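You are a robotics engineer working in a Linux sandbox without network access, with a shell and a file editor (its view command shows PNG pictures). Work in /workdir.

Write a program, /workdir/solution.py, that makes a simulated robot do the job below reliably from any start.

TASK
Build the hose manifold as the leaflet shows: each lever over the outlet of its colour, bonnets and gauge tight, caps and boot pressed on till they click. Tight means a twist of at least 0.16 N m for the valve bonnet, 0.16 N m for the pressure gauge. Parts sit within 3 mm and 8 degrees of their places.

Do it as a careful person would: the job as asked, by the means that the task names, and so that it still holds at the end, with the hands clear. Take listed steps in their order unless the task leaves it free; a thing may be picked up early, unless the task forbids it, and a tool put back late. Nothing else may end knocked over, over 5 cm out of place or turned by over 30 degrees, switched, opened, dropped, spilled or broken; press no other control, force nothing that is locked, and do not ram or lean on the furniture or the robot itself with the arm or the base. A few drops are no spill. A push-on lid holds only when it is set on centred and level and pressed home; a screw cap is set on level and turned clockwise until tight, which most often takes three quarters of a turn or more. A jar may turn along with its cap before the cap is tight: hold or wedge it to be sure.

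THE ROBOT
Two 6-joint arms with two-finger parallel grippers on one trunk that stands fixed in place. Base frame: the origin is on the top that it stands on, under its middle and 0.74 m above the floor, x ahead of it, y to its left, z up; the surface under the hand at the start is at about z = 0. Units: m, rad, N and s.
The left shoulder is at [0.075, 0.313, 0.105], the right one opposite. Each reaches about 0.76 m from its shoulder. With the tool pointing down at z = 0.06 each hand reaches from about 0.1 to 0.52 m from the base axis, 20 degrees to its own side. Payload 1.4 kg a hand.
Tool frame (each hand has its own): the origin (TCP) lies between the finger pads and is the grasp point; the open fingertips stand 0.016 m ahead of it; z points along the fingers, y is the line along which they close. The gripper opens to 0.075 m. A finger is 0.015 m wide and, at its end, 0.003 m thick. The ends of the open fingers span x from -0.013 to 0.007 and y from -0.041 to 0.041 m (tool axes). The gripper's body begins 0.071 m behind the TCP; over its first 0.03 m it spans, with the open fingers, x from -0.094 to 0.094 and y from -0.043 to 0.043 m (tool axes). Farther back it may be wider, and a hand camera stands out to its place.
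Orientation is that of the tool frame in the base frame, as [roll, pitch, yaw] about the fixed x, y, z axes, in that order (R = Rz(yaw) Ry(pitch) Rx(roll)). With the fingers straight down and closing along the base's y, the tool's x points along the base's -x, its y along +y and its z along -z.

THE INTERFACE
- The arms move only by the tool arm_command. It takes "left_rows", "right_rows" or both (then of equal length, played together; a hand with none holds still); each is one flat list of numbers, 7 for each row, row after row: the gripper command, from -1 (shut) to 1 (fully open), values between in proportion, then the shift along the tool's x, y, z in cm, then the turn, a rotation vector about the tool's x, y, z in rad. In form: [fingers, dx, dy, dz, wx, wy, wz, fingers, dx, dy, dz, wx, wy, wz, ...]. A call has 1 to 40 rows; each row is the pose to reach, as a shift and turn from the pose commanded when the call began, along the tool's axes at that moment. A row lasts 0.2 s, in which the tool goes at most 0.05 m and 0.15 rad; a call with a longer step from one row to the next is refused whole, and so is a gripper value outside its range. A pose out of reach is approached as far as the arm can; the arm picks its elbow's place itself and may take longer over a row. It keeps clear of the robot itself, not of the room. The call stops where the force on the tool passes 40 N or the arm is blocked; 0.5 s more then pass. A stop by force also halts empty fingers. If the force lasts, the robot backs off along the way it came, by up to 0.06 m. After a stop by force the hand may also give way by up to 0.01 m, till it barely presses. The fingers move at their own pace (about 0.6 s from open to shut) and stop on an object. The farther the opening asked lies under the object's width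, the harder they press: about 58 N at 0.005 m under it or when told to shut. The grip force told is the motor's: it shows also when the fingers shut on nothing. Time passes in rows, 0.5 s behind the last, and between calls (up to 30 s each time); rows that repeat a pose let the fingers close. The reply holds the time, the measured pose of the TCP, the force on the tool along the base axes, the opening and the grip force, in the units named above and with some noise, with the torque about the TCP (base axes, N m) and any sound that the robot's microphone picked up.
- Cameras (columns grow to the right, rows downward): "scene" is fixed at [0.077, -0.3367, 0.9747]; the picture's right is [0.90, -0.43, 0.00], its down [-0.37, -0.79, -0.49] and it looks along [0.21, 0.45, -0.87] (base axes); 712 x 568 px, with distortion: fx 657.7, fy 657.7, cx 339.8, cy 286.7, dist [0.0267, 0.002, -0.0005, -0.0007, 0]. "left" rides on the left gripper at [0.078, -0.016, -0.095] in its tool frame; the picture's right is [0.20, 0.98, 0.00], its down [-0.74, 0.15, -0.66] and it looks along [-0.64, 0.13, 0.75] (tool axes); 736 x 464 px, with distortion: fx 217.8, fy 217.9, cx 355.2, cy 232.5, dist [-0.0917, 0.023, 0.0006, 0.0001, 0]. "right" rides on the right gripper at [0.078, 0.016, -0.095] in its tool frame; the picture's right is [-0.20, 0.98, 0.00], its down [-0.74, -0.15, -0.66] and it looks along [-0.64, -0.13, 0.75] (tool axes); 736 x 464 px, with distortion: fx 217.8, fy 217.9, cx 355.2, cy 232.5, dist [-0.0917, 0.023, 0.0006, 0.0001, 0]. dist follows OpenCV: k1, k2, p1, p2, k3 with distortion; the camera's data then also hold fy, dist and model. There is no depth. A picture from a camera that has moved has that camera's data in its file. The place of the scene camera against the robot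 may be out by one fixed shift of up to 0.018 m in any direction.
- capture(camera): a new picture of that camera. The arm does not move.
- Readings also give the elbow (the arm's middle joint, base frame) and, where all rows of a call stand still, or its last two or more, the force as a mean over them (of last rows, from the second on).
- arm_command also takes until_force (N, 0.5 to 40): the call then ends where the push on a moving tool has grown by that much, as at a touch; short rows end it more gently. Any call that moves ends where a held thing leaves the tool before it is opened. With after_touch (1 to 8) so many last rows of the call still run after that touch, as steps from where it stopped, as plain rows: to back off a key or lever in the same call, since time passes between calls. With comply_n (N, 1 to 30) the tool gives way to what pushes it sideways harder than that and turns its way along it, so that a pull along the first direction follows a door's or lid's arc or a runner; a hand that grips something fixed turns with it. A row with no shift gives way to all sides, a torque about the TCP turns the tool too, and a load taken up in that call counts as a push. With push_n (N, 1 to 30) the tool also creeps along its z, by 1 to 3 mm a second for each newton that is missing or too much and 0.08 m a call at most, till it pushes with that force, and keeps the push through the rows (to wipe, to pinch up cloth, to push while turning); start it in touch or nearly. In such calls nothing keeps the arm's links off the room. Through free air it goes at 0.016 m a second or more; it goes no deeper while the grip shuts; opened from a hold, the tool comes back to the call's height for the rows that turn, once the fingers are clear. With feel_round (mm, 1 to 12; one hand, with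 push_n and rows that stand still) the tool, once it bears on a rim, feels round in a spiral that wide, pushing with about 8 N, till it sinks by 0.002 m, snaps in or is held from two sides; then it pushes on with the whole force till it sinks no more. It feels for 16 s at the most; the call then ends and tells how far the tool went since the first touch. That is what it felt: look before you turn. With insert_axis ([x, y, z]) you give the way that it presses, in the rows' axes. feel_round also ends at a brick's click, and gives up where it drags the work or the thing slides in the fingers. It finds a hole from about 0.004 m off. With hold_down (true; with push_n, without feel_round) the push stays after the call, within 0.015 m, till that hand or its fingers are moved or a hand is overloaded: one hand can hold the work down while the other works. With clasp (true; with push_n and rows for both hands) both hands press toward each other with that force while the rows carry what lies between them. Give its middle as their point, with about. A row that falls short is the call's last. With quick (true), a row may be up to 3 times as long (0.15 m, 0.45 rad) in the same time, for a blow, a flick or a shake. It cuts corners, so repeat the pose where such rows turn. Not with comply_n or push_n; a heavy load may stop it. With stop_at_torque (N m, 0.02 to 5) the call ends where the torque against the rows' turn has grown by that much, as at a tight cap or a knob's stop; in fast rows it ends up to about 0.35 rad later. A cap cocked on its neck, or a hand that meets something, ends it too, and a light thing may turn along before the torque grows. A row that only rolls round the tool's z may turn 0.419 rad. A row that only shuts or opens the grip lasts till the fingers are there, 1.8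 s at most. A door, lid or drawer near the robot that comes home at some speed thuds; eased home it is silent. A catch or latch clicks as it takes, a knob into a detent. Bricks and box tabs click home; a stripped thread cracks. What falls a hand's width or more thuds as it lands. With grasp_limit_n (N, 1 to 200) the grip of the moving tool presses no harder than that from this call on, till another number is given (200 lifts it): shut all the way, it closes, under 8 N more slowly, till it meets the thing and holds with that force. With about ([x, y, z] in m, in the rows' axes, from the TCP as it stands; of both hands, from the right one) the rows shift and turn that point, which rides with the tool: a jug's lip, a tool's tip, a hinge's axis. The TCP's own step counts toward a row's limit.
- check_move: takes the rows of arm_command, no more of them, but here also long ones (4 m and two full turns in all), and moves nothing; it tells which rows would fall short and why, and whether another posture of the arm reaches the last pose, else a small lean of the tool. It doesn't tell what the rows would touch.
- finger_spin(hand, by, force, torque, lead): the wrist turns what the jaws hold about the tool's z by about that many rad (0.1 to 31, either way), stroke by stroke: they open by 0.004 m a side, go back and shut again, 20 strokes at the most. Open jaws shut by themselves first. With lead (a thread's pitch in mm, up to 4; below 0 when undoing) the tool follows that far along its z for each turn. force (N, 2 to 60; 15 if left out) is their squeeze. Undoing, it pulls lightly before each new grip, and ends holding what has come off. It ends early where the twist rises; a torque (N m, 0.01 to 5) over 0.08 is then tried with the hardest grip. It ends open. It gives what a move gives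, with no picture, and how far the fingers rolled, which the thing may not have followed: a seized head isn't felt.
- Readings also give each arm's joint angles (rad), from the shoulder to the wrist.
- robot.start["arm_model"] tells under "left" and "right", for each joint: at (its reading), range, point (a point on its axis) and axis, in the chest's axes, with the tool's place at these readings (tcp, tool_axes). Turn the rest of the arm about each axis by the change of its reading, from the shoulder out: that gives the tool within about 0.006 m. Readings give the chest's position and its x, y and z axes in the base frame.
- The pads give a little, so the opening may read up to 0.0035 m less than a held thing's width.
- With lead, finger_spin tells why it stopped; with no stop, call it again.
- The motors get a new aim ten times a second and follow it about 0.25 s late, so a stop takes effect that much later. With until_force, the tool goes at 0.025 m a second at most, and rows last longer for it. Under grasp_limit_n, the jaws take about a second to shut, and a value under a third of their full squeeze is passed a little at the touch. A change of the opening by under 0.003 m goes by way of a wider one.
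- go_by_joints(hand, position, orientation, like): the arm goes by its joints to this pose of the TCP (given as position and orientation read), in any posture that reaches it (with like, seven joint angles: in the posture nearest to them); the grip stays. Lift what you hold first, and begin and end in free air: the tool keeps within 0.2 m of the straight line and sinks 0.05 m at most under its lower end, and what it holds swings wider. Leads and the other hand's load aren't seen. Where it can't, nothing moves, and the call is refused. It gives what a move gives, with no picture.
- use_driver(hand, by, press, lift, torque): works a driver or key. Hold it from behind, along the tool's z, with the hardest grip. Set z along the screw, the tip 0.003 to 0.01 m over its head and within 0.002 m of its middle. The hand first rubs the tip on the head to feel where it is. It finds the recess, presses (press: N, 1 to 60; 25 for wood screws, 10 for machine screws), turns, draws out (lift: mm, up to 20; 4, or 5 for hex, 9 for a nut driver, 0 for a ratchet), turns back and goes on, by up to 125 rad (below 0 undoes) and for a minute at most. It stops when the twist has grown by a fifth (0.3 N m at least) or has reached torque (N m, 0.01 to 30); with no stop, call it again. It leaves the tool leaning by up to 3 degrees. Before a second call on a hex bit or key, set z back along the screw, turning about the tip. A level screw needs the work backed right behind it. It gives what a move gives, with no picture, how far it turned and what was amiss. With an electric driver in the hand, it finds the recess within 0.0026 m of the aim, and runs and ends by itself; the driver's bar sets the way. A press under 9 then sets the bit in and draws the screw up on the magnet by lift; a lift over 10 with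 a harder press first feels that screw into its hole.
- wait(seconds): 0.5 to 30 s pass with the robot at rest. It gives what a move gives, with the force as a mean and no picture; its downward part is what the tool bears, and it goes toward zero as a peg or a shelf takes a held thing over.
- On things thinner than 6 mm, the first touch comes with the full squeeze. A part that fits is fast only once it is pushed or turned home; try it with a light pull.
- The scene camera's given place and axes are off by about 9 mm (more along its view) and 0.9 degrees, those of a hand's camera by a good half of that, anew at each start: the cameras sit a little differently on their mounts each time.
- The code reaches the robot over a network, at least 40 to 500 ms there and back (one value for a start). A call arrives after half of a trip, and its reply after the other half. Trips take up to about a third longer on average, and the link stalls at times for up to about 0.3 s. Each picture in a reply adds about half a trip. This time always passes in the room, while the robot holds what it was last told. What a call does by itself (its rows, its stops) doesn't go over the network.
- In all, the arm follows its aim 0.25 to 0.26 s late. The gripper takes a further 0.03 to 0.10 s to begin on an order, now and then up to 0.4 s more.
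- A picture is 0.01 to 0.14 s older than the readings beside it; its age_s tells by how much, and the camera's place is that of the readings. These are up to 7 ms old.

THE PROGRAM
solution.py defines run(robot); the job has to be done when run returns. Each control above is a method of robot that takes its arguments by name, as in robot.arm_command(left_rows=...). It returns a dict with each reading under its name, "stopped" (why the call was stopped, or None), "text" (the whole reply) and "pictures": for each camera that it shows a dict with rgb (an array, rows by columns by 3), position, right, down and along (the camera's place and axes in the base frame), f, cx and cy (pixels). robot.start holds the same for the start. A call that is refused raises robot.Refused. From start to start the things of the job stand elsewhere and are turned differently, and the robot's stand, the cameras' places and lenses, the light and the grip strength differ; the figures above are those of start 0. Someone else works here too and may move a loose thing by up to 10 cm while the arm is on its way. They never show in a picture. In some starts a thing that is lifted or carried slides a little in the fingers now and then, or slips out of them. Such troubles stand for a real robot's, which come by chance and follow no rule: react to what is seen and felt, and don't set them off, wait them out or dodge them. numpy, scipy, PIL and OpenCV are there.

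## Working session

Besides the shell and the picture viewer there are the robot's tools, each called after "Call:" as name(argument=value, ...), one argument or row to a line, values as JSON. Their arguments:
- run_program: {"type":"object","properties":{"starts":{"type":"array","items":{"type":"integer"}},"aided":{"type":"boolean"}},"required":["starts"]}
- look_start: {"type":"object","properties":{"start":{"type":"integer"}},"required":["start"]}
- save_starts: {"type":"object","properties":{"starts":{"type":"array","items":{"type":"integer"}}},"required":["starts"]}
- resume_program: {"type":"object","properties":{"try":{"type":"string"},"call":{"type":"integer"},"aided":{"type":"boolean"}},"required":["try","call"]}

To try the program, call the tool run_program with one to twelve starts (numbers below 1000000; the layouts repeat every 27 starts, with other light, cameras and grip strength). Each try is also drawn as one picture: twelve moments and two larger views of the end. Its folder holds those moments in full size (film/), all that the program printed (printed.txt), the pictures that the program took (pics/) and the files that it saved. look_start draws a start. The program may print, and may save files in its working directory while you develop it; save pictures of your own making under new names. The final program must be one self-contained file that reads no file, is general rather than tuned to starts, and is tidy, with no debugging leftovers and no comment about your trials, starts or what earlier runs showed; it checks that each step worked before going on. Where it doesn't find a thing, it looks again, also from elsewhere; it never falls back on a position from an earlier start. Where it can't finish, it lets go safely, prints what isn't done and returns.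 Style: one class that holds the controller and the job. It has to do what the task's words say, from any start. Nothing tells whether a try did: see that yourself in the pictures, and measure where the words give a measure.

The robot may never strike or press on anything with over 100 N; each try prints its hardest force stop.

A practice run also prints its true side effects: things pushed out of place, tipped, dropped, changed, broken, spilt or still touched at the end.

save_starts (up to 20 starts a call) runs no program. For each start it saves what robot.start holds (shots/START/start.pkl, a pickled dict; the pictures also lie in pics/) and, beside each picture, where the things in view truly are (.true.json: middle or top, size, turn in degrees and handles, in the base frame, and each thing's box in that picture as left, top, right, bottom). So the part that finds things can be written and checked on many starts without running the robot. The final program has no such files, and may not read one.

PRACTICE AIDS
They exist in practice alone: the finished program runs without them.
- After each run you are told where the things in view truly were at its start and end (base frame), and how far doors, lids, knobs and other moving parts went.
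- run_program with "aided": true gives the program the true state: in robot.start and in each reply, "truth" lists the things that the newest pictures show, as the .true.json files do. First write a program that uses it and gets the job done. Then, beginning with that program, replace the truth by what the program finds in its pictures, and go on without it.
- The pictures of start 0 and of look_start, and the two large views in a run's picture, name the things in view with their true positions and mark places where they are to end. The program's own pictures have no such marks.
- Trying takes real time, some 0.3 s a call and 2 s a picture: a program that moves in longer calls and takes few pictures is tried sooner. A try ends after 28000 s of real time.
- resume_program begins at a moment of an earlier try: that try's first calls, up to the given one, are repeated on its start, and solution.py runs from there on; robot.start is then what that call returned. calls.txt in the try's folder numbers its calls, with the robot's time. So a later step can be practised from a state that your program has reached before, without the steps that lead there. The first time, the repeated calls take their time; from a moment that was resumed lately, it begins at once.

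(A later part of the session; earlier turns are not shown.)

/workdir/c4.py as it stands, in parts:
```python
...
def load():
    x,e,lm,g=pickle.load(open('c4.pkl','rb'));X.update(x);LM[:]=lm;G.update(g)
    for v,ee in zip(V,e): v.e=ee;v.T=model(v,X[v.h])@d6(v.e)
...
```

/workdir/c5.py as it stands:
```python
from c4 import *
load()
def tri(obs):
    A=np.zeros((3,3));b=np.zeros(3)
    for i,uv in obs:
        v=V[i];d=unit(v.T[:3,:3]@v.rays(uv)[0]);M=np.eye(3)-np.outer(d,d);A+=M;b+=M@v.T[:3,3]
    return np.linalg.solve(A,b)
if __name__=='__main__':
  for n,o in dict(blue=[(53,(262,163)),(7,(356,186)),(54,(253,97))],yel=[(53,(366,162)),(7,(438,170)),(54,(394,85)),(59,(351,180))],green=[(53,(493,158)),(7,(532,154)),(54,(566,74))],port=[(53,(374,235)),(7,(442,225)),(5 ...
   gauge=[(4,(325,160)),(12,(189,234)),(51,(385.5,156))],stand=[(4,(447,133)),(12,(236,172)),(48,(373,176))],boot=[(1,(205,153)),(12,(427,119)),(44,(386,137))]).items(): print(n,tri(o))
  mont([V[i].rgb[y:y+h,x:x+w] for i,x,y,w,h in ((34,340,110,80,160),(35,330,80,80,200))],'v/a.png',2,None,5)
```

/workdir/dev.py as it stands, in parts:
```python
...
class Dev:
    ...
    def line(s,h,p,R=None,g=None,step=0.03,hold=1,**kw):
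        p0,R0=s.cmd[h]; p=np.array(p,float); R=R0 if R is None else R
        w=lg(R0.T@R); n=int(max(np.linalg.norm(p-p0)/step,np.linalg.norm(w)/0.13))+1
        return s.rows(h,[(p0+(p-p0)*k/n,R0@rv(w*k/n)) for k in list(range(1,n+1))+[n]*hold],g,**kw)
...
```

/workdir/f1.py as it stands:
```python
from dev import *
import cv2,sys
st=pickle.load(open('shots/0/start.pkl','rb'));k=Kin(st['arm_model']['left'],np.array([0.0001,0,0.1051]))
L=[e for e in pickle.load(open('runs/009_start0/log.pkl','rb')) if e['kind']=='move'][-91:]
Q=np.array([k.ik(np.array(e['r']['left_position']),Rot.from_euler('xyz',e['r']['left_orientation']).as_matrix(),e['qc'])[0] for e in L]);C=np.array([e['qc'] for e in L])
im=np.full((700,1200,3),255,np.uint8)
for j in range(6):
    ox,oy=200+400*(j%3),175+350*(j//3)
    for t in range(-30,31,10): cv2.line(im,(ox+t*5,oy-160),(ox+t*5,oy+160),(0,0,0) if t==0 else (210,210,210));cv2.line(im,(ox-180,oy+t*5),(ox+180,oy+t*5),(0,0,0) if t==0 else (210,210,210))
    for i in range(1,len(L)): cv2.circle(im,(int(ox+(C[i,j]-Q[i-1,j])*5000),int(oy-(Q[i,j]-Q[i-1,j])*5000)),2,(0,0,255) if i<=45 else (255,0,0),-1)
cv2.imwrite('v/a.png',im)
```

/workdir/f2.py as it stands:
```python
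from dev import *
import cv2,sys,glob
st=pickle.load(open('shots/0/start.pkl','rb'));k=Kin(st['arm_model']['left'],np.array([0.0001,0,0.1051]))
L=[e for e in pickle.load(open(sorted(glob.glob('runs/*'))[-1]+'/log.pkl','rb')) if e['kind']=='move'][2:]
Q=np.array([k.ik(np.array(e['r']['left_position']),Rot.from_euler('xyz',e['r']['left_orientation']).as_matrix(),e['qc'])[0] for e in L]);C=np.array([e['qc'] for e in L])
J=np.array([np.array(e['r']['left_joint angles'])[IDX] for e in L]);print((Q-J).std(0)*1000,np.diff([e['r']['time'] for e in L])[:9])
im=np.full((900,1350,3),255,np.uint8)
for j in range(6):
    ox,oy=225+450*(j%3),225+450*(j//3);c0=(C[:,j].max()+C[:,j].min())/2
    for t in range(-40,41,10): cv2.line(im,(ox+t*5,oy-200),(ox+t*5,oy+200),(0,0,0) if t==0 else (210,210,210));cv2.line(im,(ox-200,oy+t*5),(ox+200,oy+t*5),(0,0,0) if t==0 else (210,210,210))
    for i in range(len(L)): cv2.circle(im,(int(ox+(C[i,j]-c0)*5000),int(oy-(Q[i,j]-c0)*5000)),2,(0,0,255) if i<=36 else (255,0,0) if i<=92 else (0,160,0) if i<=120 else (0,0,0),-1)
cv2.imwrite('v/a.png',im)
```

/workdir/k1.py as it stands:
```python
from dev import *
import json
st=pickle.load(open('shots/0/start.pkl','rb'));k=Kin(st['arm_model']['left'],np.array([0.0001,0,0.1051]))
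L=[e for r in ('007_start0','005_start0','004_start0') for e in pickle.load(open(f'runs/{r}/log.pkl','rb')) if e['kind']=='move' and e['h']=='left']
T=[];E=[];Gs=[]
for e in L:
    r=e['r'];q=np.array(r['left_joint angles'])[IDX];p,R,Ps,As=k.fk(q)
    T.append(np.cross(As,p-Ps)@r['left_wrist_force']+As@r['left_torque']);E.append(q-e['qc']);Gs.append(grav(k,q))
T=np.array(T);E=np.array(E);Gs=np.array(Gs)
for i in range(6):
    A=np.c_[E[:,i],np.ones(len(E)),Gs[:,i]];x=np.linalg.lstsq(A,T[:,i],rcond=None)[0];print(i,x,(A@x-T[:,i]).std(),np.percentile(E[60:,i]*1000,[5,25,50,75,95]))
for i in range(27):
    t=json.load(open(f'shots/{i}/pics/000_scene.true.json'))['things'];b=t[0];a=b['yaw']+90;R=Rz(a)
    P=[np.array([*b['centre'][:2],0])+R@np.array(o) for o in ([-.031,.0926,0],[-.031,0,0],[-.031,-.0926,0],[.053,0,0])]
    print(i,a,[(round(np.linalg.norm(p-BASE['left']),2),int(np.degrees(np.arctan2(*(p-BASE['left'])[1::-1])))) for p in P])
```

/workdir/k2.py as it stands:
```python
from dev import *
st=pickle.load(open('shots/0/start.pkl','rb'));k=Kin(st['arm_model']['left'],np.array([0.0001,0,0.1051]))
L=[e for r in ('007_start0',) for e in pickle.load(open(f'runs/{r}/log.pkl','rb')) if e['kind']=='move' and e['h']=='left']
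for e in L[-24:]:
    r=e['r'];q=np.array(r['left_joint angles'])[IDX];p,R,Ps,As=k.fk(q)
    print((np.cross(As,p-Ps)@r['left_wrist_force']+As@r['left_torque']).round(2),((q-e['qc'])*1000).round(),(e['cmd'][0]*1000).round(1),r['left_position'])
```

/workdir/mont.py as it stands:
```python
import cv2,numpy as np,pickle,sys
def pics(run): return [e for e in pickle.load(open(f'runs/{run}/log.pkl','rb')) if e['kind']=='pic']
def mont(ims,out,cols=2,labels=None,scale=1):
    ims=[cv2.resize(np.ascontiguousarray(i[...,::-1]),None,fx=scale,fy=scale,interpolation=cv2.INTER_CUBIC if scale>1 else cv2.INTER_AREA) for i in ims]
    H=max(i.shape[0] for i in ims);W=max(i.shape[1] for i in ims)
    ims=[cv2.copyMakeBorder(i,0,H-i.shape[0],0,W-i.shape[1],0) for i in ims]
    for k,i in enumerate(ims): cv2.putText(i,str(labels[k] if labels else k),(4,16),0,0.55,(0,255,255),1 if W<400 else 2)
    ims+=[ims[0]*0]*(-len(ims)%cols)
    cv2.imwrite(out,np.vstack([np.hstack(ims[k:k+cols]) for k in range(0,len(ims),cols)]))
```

View /workdir/v/a.png

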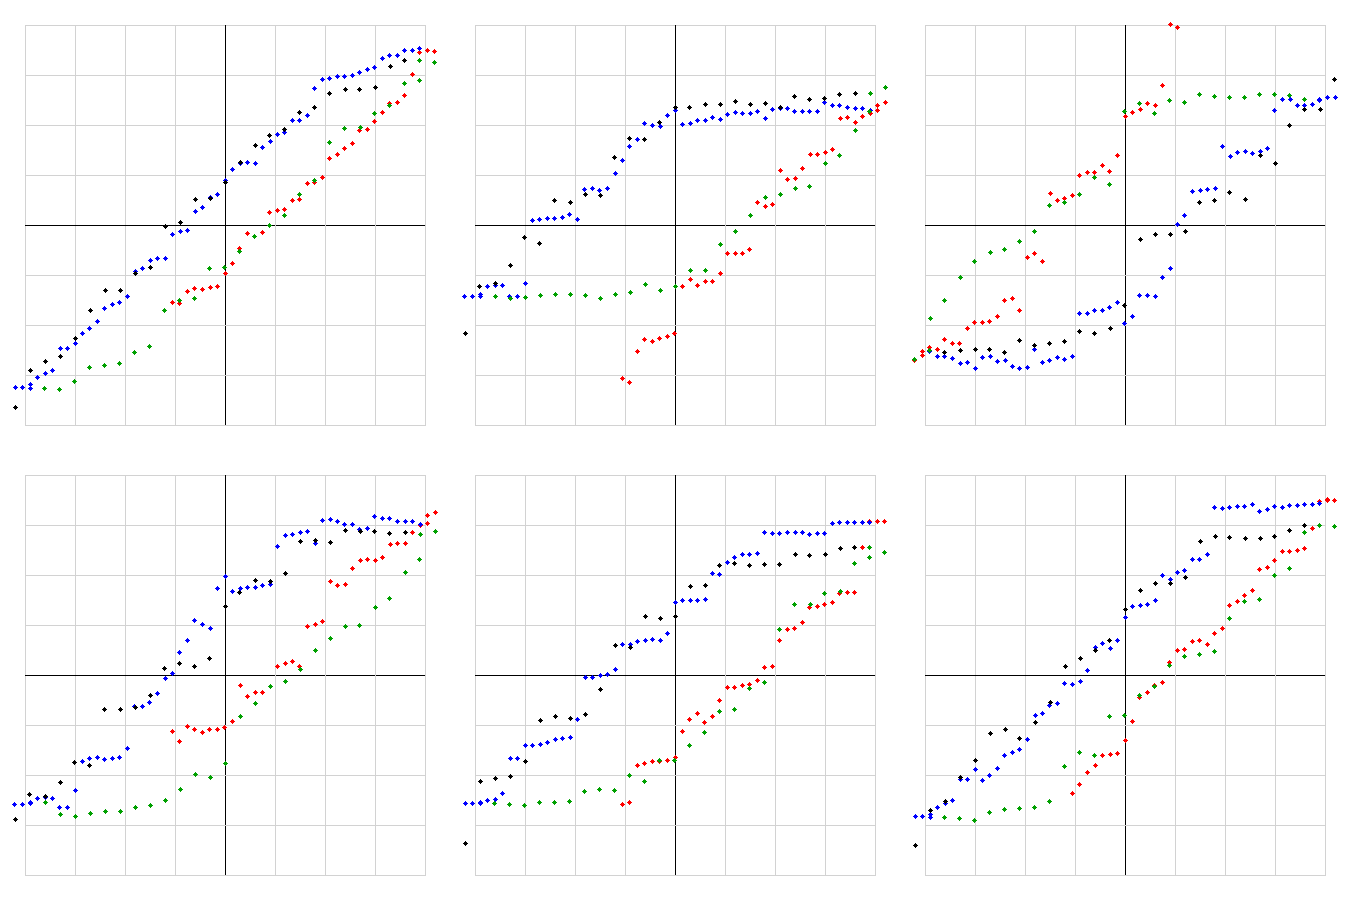

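```bash
cd /workdir; df -h . | tail -1; ls runs/011_start0 runs/011_start0/pics | head -30; cat runs/011_start0/pics/$(ls runs/011_start0/pics | grep json | tail -1) | head -c 900; echo; python3 kin.py | head -42; python3 -c "
from mont import *
p=pics('011_start0')[0];print({k:v for k,v in p['cam'].items() if k!='rgb'});print(p['r']['text'])"
```

```text
/dev/vda        252G  1.9G   80G   3% /
runs/011_start0:
calls.txt
film
film.png
log.pkl
out.txt
pics
printed.txt
solution.py

runs/011_start0/pics:
000_left.json
000_left.png
000_right.json
000_right.png
000_scene.json
000_scene.png
014_left.json
014_left.png
025_left.json
025_left.png
037_left.json
037_left.png
048_left.json
048_left.png
060_left.json
060_left.png
071_left.json
071_left.png
083_left.json
{"position": [0.3349, 0.2646, 0.2196], "right": [-0.0581, 0.9983, -0.0111], "down": [0.558, 0.0417, 0.8287], "along": [0.8278, 0.0419, -0.5595], "f": 217.8, "cx": 355.2, "cy": 232.5, "fy": 217.9, "dist": [-0.0917, 0.023, 0.0006, 0.0001, 0], "model": "radial", "age_s": 0.032}
left
[[-2.5831 -1.5359  0.0349 -1.5359  0.0349 -2.0595]
 [ 3.0194  2.0595  3.0543  1.5359  3.1067  2.0595]]
[0.5652 0.3002 0.3849]
[[ 0.0001 -0.0001  1.    ]
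 [-0.      1.      0.0001]
 [-1.     -0.      0.0001]]
[[0.06   0.3002 0.064 ]
 [0.08   0.3002 0.1049]
 [0.08   0.3002 0.369 ]
 [0.325  0.3002 0.4289]
 [0.399  0.3002 0.4684]
 [0.4343 0.3002 0.4289]]
[[ 0.      0.     -1.    ]
 [ 0.      1.      0.    ]
 [ 0.      1.      0.    ]
 [ 0.      1.      0.    ]
 [-0.0001  0.      1.    ]
 [-1.     -0.0001 -0.0001]]
right
[[-2.5831 -1.5359  0.0349 -1.5359  0.0349 -2.0595]
 [ 3.0194  2.0595  3.0543  1.5359  3.1067  2.0595]]
[ 0.5652 -0.2998  0.3849]
[[-0.0001 -0.      1.    ]
 [ 0.0001  1.      0.    ]
 [-1.      0.0001 -0.0001]]
[[ 0.06   -0.2998  0.064 ]
 [ 0.08   -0.2998  0.1049]
 [ 0.08   -0.2998  0.369 ]
 [ 0.325  -0.2998  0.4288]
 [ 0.3989 -0.2998  0.4683]
 [ 0.4342 -0.2998  0.4288]]
[[ 0.      0.      1.    ]
 [ 0.      1.      0.    ]
 [ 0.      1.     -0.    ]
 [ 0.      1.     -0.    ]
 [-0.0001 -0.     -1.    ]
 [ 1.     -0.     -0.0001]]
pitch 0
0.05: 0.00-0.11  0.10: 0.00-0.14  0.15: 0.00-0.16  0.20: 0.00-0.17  0.25: 0.00-0.17  0.30: 0.00-0.16  0.35: 0.00-0.14  0.40: 0.00-0.11  0.45: 0.00-0.05  0.50: None  0.55: None  0.60: None  0.65: None  0.70: None  
pitch -5
0.05: 0.00-0.11  0.10: 0.00-0.15  0.15: 0.00-0.18  0.20: 0.00-0.19  0.25: 0.00-0.19  0.30: 0.00-0.19  0.35: 0.00-0.17  0.40: 0.00-0.14  0.45: 0.00-0.09  0.50: None  0.55: None  0.60: None  0.65: None  0.70: None  
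{'position': array([0.3325, 0.2566, 0.2228]), 'right': array([-0.0571,  0.9984, -0.0046]), 'down': array([0.5642, 0.0361, 0.8248]), 'along': array([ 0.8237,  0.0445, -0.5653]), 'f': 217.8, 'cx': 355.2, 'cy': 232.5, 'fy': 217.9, 'dist': array([-0.0917,  0.023 ,  0.0006,  0.0001,  0.    ]), 'model': 'radial', 'age_s': 0.025}
time: 12.3
left_position: [0.4341, 0.2632, 0.1511]
left_orientation: [3.094, 0.253, 2.988]
left_wrist_force: [-7.3, 2.6, -4.3]
left_torque: [-0.08, -0.07, -0.07]
left_width: 0.0749
left_gripper_force: 0.2
left_joint angles: [0.12, 0.344, 0.0, 1.302, 1.241, 1.609, -0.033]
left_elbow: [0.1681, 0.2872, 0.3539]
right_position: [0.3977, -0.295, 0.1251]
right_orientation: [3.133, -0.012, 3.138]
right_wrist_force: [-0.6, 0.3, -0.4]
right_torque: [-0.02, -0.01, -0.01]
right_width: 0.0749
right_gripper_force: 0.1
right_joint angles: [0.009, 0.443, 0.0, 1.285, 1.426, 1.562, 0.012]
right_elbow: [0.1929, -0.299, 0.3439]
left joints allow a turn about the tool's z of: [2.094, -2.094]
chest position: [0.0001, 0.0, 0.1051]
chest axes: [[1.0, 0.0, 0.0], [0.0, 1.0, 0.0], [0.0, 0.0, 1.0]]
```

```bash
cd /workdir; mkdir -p src old; mv c1.py c2.py c3.py c4.py c5.py c6.py f1.py f2.py k1.py k2.py c2.pkl c4.pkl old/ ; cat > src/a_head.py <<'EOF'
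"""Builds the hose manifold with two soft arms and their hand cameras."""
from types import SimpleNamespace as Record

import cv2
import numpy as np
from scipy.spatial.transform import Rotation

inv, norm, rad = np.linalg.inv, np.linalg.norm, np.radians
MM = 0.001


def turn(vector):
    return cv2.Rodrigues(np.asarray(vector, float))[0]


def turn_of(matrix):
    return Rotation.from_matrix(matrix).as_rotvec()


def pose(position=(0, 0, 0), axes=np.eye(3)):
    result = np.eye(4)
    result[:3, :3], result[:3, 3] = axes, position
    return result


def nudge(six):
    return pose(six[:3], turn(six[3:6]))


def upright(position, yaw=0.0):
    return pose(position, turn([0, 0, yaw]))


def hand_pose(position, yaw, tilt):
    """Fingers down, leaning toward yaw by tilt, and closing along a level line."""
    return pose(position, turn([0, 0, yaw]) @ turn([0, np.pi - tilt, 0]))


def moved(frame, shift):
    return pose(frame[:3, 3] + shift, frame[:3, :3])


def carry(frame, points):
    return np.asarray(points, float) @ frame[:3, :3].T + frame[:3, 3]


def unit(vectors):
    return vectors / np.maximum(norm(vectors, axis=-1, keepdims=True), 1e-12)


def wrap(angle, period=2 * np.pi):
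    return (angle + period / 2) % period - period / 2


def bearing(vector):
    return np.arctan2(vector[1], vector[0])


def polar(angle, length=1.0):
    return length * np.array([np.cos(angle), np.sin(angle), 0.0])


UP = np.array([0.0, 0.0, 1.0])
TIP = pose((-0.002, 0, 0.016))  # the middle of the fingertips, in the tool frame
JOINTS = [0, 1, 3, 4, 5, 6]
STIFFNESS = np.array([80, 80, 80, 10, 10, 10.0])
FRICTION = np.array([9, 18, 20, 12, 12, 11]) * 1e-3  # rad by which a joint trails its command
EOF
cat > src/c_motion.py <<'EOF'


class Trouble(Exception):
    """A step did not work."""


class ManifoldBuilder:
    def __init__(self, robot):
        self.robot, self.reply = robot, robot.start
        self.left, self.right = self.arms = [self.make_arm(name) for name in ("left", "right")]
        self.held = None

    # ---------------------------------------------------------------- the arms

    def make_arm(self, name):
        start = self.robot.start
        model, chest = start["arm_model"][name], np.array(start["chest position"])
        tcp = pose(model["tcp"] + chest, Rotation.from_matrix(np.transpose(model["tool_axes"])).as_matrix())
        arm = Record(name=name, side=1 if name == "left" else -1, tip=tcp @ TIP, opening=0.075,
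                     zero=np.array(model["at"])[JOINTS], limits=np.array(model["range"])[JOINTS].T,
                     points=np.array(model["point"])[JOINTS] + chest, axes=unit(np.array(model["axis"])[JOINTS]),
                     errors=np.zeros(18), trail=np.array([FRICTION, -FRICTION]))
        arm.base = arm.points[0] * [1, 1, 0]
        arm.mount = inv(arm.tip) @ camera_pose(start["pictures"][name])
        arm.q = arm.aim = arm.zero
        return arm

    def forward(self, arm, q):
        """The fingertips' pose, and a point and the axis of each joint."""
        rotation, shift, points, axes = np.eye(3), np.zeros(3), [], []
        for point, axis, angle in zip(arm.points, arm.axes, q - arm.zero):
            points.append(rotation @ point + shift)
            axes.append(rotation @ axis)
            rotation = rotation @ turn(axis * angle)
            shift = points[-1] - rotation @ point
        return pose(shift, rotation) @ arm.tip, np.array(points), np.array(axes)

    def jacobian(self, arm, q, point=None):
        tip, points, axes = self.forward(arm, q)
        return np.vstack([np.cross(axes, (tip[:3, 3] if point is None else point) - points).T, axes.T])

    def inverse(self, arm, goal, q=None, margin=0.0):
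        """Joint angles for a pose of the fingertips, or None if it is out of reach."""
        if q is None:
            heading = bearing(goal[:3, 3] - arm.base)
            roll = wrap(bearing(goal[:3, 1]) - np.pi / 2 - heading)
            q = np.array([heading * arm.axes[0, 2], 0.4, 1.4, 1.2, np.pi / 2, -roll * np.sign(
                self.forward(arm, np.array([0, 0.4, 1.4, 1.2, np.pi / 2, 0]))[2][5, 2] * -1)])
        weights = np.array([1, 1, 1, 0.2, 0.2, 0.2])
        for _ in range(25):
            tip, points, axes = self.forward(arm, q)
            error = np.r_[goal[:3, 3] - tip[:3, 3], cv2.Rodrigues(goal[:3, :3] @ tip[:3, :3].T)[0].ravel()] * weights
            if norm(error) < 2e-5:
                return q
            jacobian = np.vstack([np.cross(axes, tip[:3, 3] - points).T, axes.T]) * weights[:, None]
            step = jacobian.T @ np.linalg.solve(jacobian @ jacobian.T + 1e-6 * np.eye(6), error)
            q = np.clip(q + step * min(1, 0.5 / abs(step).max()), arm.limits[0] + margin, arm.limits[1] - margin)
        return None

    def weight_torque(self, arm, q):
        tip, points, axes = self.forward(arm, q)
        masses = [(1.5, (points[1] + points[2]) / 2, 2), (1.0, (points[2] + points[3]) / 2, 3),
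                  (0.45, points[4], 4), (0.4, points[5], 5), (0.7, carry(tip, [0, 0, -0.106]), 6)]
        return sum(mass * (np.cross(centre - points, -9.81 * UP) * axes).sum(1) * (np.arange(6) < joints)
                   for mass, centre, joints in masses)

    def bend(self, arm, q):
        """By how much the joints truly lie off their readings."""
        return arm.errors[:6] + arm.errors[12:] * self.weight_torque(arm, q)

    def tip(self, arm):
        return self.forward(arm, arm.q + self.bend(arm, arm.q))[0]

    def joints_for(self, arm, goal, q=None, margin=0.03):
        """The joint readings at which the fingertips truly are at goal, or None."""
        q = self.inverse(arm, goal, q)
        if q is None:
            return None
        q = q - self.bend(arm, q - arm.errors[:6])
        inside = (q > arm.limits[0] + margin).all() and (q < arm.limits[1] - margin).all()
        return q if inside and q[2] < 2.62 - margin else None

    def note(self, arm, reply):
        self.reply = reply
        axes = Rotation.from_euler("xyz", reply[arm.name + "_orientation"]).as_matrix()
        q = self.inverse(arm, pose(reply[arm.name + "_position"], axes) @ TIP, arm.aim)
        arm.q = np.array(reply[arm.name + "_joint angles"])[JOINTS] if q is None else q
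        arm.width = reply[arm.name + "_width"]

    def take_command(self, arm, q):
        """Makes the commanded pose known exactly."""
        tcp = self.forward(arm, q)[0] @ inv(TIP)
        reply = self.robot.go_by_joints(hand=arm.name, position=tcp[:3, 3].tolist(),
                                        orientation=Rotation.from_matrix(tcp[:3, :3]).as_euler("xyz").tolist())
        arm.aim = q
        self.note(arm, reply)

    def drive(self, arm, path, opening=None, **options):
        """Commands the joint angles in path, one row each, with more rows where a step is too long."""
        if opening is not None:
            arm.opening = opening
        rows, last = [], arm.aim
        for q in path:
            step = inv(self.forward(arm, last)[0] @ inv(TIP)) @ self.forward(arm, q)[0] @ inv(TIP)
            count = int(max(norm(step[:3, 3]) / 0.042, norm(turn_of(step[:3, :3])) / 0.13)) + 1
            rows += [last + (q - last) * (i + 1) / count for i in range(count)]
            last = q
        for first in range(0, len(rows), 40):
            origin, numbers = inv(self.forward(arm, arm.aim)[0] @ inv(TIP)), []
            for q in rows[first:first + 40]:
                step = origin @ self.forward(arm, q)[0] @ inv(TIP)
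                numbers += [np.clip(arm.opening / 0.0375 - 1, -1, 1), *step[:3, 3] * 100, *turn_of(step[:3, :3])]
            reply = self.robot.arm_command(**{arm.name + "_rows": [float(x) for x in numbers]}, **options)
            arm.aim = q
            self.note(arm, reply)
            if reply["stopped"] or "out of reach" in reply["text"]:
                self.take_command(arm, arm.q)
                return False
        return True

    def survey_poses(self, arm):
        for heading, reach, height, tilt, roll in (
                (80, 0.2, 0.145, 2, 0), (65, 0.42, 0.165, 17, 0), (45, 0.3, 0.15, 6, -75), (35, 0.42, 0.165, 17, 0),
                (20, 0.2, 0.145, 2, 0), (15, 0.3, 0.15, 6, 75), (2, 0.42, 0.165, 17, 0), (-15, 0.3, 0.15, 6, -75),
                (-30, 0.42, 0.165, 17, 0), (-35, 0.3, 0.15, 6, 75), (-45, 0.2, 0.145, 2, 0)):
            heading = rad(heading) * arm.side
            goal = hand_pose(arm.base + polar(heading, reach) + UP * height, heading, rad(tilt))
            yield pose(goal[:3, 3], goal[:3, :3] @ turn([0, 0, -rad(roll) * arm.side]))


def camera_pose(picture):
    axes = np.transpose([picture["right"], picture["down"], picture["along"]])
    return pose(picture["position"], Rotation.from_matrix(axes).as_matrix())
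EOF
cat src/a_head.py src/c_motion.py > main.py
cat > t1.py <<'EOF'
from main import *
import pickle,time
np.set_printoptions(precision=3,suppress=True,linewidth=200)
for n in (0,1,2):
  b=ManifoldBuilder(Record(start=pickle.load(open(f'shots/{n}/start.pkl','rb'))))
  for a in b.arms: print(a.mount[:3].ravel().round(4).tolist())
for a in b.arms:
  for g in b.survey_poses(a):
    t=time.time();q=b.inverse(a,g);print(q,b.joints_for(a,g) is not None,round(time.time()-t,3))
for q3 in np.arange(2.4,3.0,.1):
    T,P,A=b.forward(a,np.array([0,0,q3,0,1.57,0]));print(q3,norm(P[3]-P[1]))
EOF
python3 t1.py
```

```text
[0.2033, -0.7389, -0.6424, 0.0803, 0.9791, 0.153, 0.1339, -0.0168, -0.0007, -0.6563, 0.7545, -0.1103]
[-0.2025, -0.739, -0.6426, 0.0806, 0.9793, -0.1529, -0.1327, 0.0154, -0.0002, -0.6561, 0.7547, -0.1106]
[0.2024, -0.7384, -0.6433, 0.0789, 0.9793, 0.1524, 0.1332, -0.0164, -0.0003, -0.6569, 0.754, -0.1105]
[-0.2032, -0.7382, -0.6433, 0.0788, 0.9791, -0.1536, -0.133, 0.0161, -0.0006, -0.6569, 0.754, -0.1107]
[0.2048, -0.7382, -0.6427, 0.0798, 0.9788, 0.1541, 0.1349, -0.0155, -0.0006, -0.6567, 0.7541, -0.1105]
[-0.2008, -0.739, -0.6431, 0.0798, 0.9796, -0.1519, -0.1314, 0.0167, -0.0006, -0.6564, 0.7544, -0.1105]
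[-1.396 -0.139  1.806  1.44   1.571 -0.   ] True 0.009
[-1.134  0.508  0.952  1.385  1.571 -0.   ] True 0.006
[-0.647  0.067  1.594  1.377  1.585 -1.172] True 0.003
[-0.611  0.508  0.952  1.385  1.571 -0.   ] True 0.003
[-0.349 -0.139  1.806  1.44   1.571 -0.   ] True 0.008
[-0.4    0.066  1.595  1.377  1.556  1.172] True 0.006
[-0.035  0.508  0.952  1.385  1.571 -0.   ] True 0.005
[ 0.4    0.067  1.594  1.377  1.585 -1.172] True 0.005
[ 0.524  0.508  0.952  1.385  1.571 -0.   ] True 0.008
[0.473 0.066 1.595 1.377 1.556 1.172] True 0.005
[ 0.785 -0.139  1.806  1.44   1.571 -0.   ] True 0.005
[-1.396 -0.139  1.806  1.439  1.571 -0.   ] True 0.006
[-1.135  0.508  0.953  1.385  1.571 -0.   ] True 0.006
[-0.647  0.066  1.595  1.376  1.585 -1.172] True 0.003
[-0.611  0.508  0.953  1.385  1.571 -0.   ] True 0.008
[-0.349 -0.139  1.806  1.439  1.571 -0.   ] True 0.006
[-0.4    0.066  1.595  1.376  1.556  1.171] True 0.006
[-0.035  0.508  0.953  1.385  1.571 -0.   ] True 0.005
[ 0.4    0.066  1.595  1.376  1.585 -1.172] True 0.003
[ 0.524  0.508  0.953  1.385  1.571 -0.   ] True 0.003
[0.473 0.066 1.595 1.376 1.556 1.171] True 0.003
[ 0.785 -0.139  1.806  1.439  1.571 -0.   ] True 0.003
2.4 0.24363384041572655
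2.5 0.22061495083511024
2.6 0.19705338134669284
2.7 0.17301159248514925
2.8000000000000003 0.14855564868670285
2.9000000000000004 0.12375750788524947
3.0000000000000004 0.09870108146761968
```

```bash
cd /workdir; python3 - <<'EOF'
s=open('src/c_motion.py').read()
a=s.index("            heading = bearing(goal[:3, 3] - arm.base)\n            roll"); b=s.index("        weights = np.array([1, 1, 1, 0.2")
s=s[:a]+"            q = np.array([bearing(goal[:3, 3] - arm.base) * arm.axes[0, 2], 0.4, 1.4, 1.2, np.pi / 2, 0])\n"+s[b:]
s=s.replace("q if inside and q[2] < 2.62 - margin else None","q if inside and q[2] > ELBOW_STRAIGHT + 4 * margin else None")
s=s.replace('''        arm.mount = inv(arm.tip) @ camera_pose(start["pictures"][name])
        arm.q = arm.aim = arm.zero
''','''        arm.mount = inv(read_pose(start, name)) @ camera_pose(start["pictures"][name])
        arm.q = arm.aim = arm.zero
''')
s=s.replace('''        axes = Rotation.from_euler("xyz", reply[arm.name + "_orientation"]).as_matrix()
        q = self.inverse(arm, pose(reply[arm.name + "_position"], axes) @ TIP, arm.aim)
''','''        q = self.inverse(arm, read_pose(reply, arm.name), arm.aim)
''')
s+='''

def read_pose(reply, hand):
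    return pose(reply[hand + "_position"], Rotation.from_euler("xyz", reply[hand + "_orientation"]).as_matrix()) @ TIP
'''
open('src/c_motion.py','w').write(s)
open('src/a_head.py','a').write('ELBOW_STRAIGHT = 0.24\n')
EOF
cat src/a_head.py src/c_motion.py > main.py
cat > rec.py <<'EOF'
import pickle,numpy as np,cv2,glob,os,sys,time
np.set_printoptions(precision=4,suppress=True,linewidth=200)
class Rec:
    """Proxy that logs every call (pictures without pixels)."""
    def __init__(s,robot): s.r=robot; s.start=robot.start; s.Refused=robot.Refused; s.log=[('start',{},s.strip(robot.start))]
    def strip(s,r): return {k:({c:{a:b for a,b in p.items() if a!='rgb'} for c,p in v.items()} if k=='pictures' else v) for k,v in r.items()}
    def __getattr__(s,name):
        def f(**kw):
            r=getattr(s.r,name)(**kw); s.log.append((name,kw,s.strip(r))); return r
        return f
    def save(s): pickle.dump(s.log,open('log.pkl','wb'))
def rundir(run): return sorted(glob.glob('/workdir/runs/*'))[-1] if run=='-' else sorted(glob.glob(f'/workdir/runs/{int(run):03d}_*'))[0]
def load(run):
    d=rundir(run); L=pickle.load(open(d+'/log.pkl','rb')); F=sorted(glob.glob(d+'/pics/*.png'),key=lambda f:int(os.path.basename(f).split('_')[0]))
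    F=[f for f in F if not os.path.basename(f).startswith('000_')]; i=0
    for name,kw,r in L:
        for c,p in (r.get('pictures') or {}).items():
            if name=='start': p['file']=d+f'/pics/000_{c}.png'
            else: p['file']=F[i]; i+=1
    return L
def pixels(p):
    if 'rgb' not in p: p['rgb']=np.ascontiguousarray(cv2.imread(p['file'])[...,::-1])
    return p
def mont(ims,out='/workdir/v/a.png',cols=2,labels=None,scale=1):
    ims=[cv2.resize(np.ascontiguousarray(i[...,::-1]),None,fx=scale,fy=scale,interpolation=cv2.INTER_CUBIC if scale>1 else cv2.INTER_AREA) for i in ims]
    H=max(i.shape[0] for i in ims);W=max(i.shape[1] for i in ims)
    ims=[cv2.copyMakeBorder(i,0,H-i.shape[0],0,W-i.shape[1],0) for i in ims]
    for k,i in enumerate(ims): cv2.putText(i,str(labels[k] if labels else k),(4,14),0,0.45,(0,255,255),1)
    ims+=[ims[0]*0]*(-len(ims)%cols)
    cv2.imwrite(out,np.vstack([np.hstack(ims[k:k+cols]) for k in range(0,len(ims),cols)]))
EOF
cat > solution.py <<'EOF'
import sys; sys.path.insert(0,'/workdir')
from main import *
from rec import Rec
def run(robot):
    robot=Rec(robot); b=ManifoldBuilder(robot)
    try:
        for a in b.arms:
            b.take_command(a,a.q)
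            T=b.tip(a); q=b.joints_for(a,hand_pose(a.base+polar(bearing(T[:3,3]-a.base),0.3)+UP*0.16,bearing(T[:3,3]-a.base),rad(12))); b.drive(a,[q])
        for a in (b.right,b.left):
            P=list(b.survey_poses(a))
            for g in (P[::-1] if a is b.right else P):
                q=b.joints_for(a,g); b.drive(a,[q,q]); robot.capture(camera=a.name)
    finally: robot.save()
EOF
python3 -c "
import pickle
for n in range(27):
    s=pickle.load(open(f'/workdir/shots/{n}/start.pkl','rb')); print(n,s['left_position'],s['right_position'],end=' | ')"
```

```text
0 [0.234, 0.4983, 0.1153] [0.3976, -0.2952, 0.1251] | 1 [0.3981, 0.2942, 0.1173] [0.3976, -0.294, 0.1249] | 2 [0.3973, 0.2933, 0.1168] [0.3986, -0.2941, 0.1248] | 3 [0.397, 0.2935, 0.1173] [0.3979, -0.2942, 0.1249] | 4 [0.2605, 0.5932, 0.101] [0.3974, -0.2944, 0.1251] | 5 [0.2408, 0.4923, 0.116] [0.3981, -0.2943, 0.1253] | 6 [0.2069, 0.5157, 0.1145] [0.3978, -0.2949, 0.1245] | 7 [0.2193, 0.5091, 0.1161] [0.3983, -0.2946, 0.1255] | 8 [0.3985, 0.2929, 0.1183] [0.3979, -0.2934, 0.1253] | 9 [0.3979, 0.2939, 0.1172] [0.3979, -0.2945, 0.1245] | 10 [0.2521, 0.4818, 0.1156] [0.397, -0.295, 0.1249] | 11 [0.2512, 0.4841, 0.1258] [0.396, -0.2941, 0.1281] | 12 [0.3985, 0.2947, 0.1134] [0.3973, -0.2946, 0.1251] | 13 [0.3979, 0.2944, 0.1192] [0.398, -0.2944, 0.1258] | 14 [0.3975, 0.294, 0.1177] [0.3981, -0.2943, 0.1246] | 15 [0.2068, 0.5162, 0.1145] [0.3975, -0.2943, 0.1247] | 16 [0.3967, 0.2944, 0.1177] [0.398, -0.2948, 0.1248] | 17 [0.2764, 0.4563, 0.1159] [0.3978, -0.2947, 0.1248] | 18 [0.3969, 0.2938, 0.1198] [0.3975, -0.2945, 0.1261] | 19 [0.2608, 0.4735, 0.1101] [0.3983, -0.2943, 0.1244] | 20 [0.3983, 0.2941, 0.1184] [0.3969, -0.2939, 0.1246] | 21 [0.3974, 0.2945, 0.1175] [0.3979, -0.2945, 0.1251] | 22 [0.3969, 0.2938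, 0.1172] [0.3988, -0.2939, 0.1251] | 23 [0.3977, 0.2946, 0.1175] [0.3979, -0.2939, 0.1249] | 24 [0.2396, 0.4929, 0.1158] [0.3977, -0.2946, 0.1253] | 25 [0.3977, 0.2936, 0.1176] [0.3974, -0.294, 0.1244] | 26 [0.3981, 0.2936, 0.106] [0.3983, -0.2943, 0.1261] | 
```

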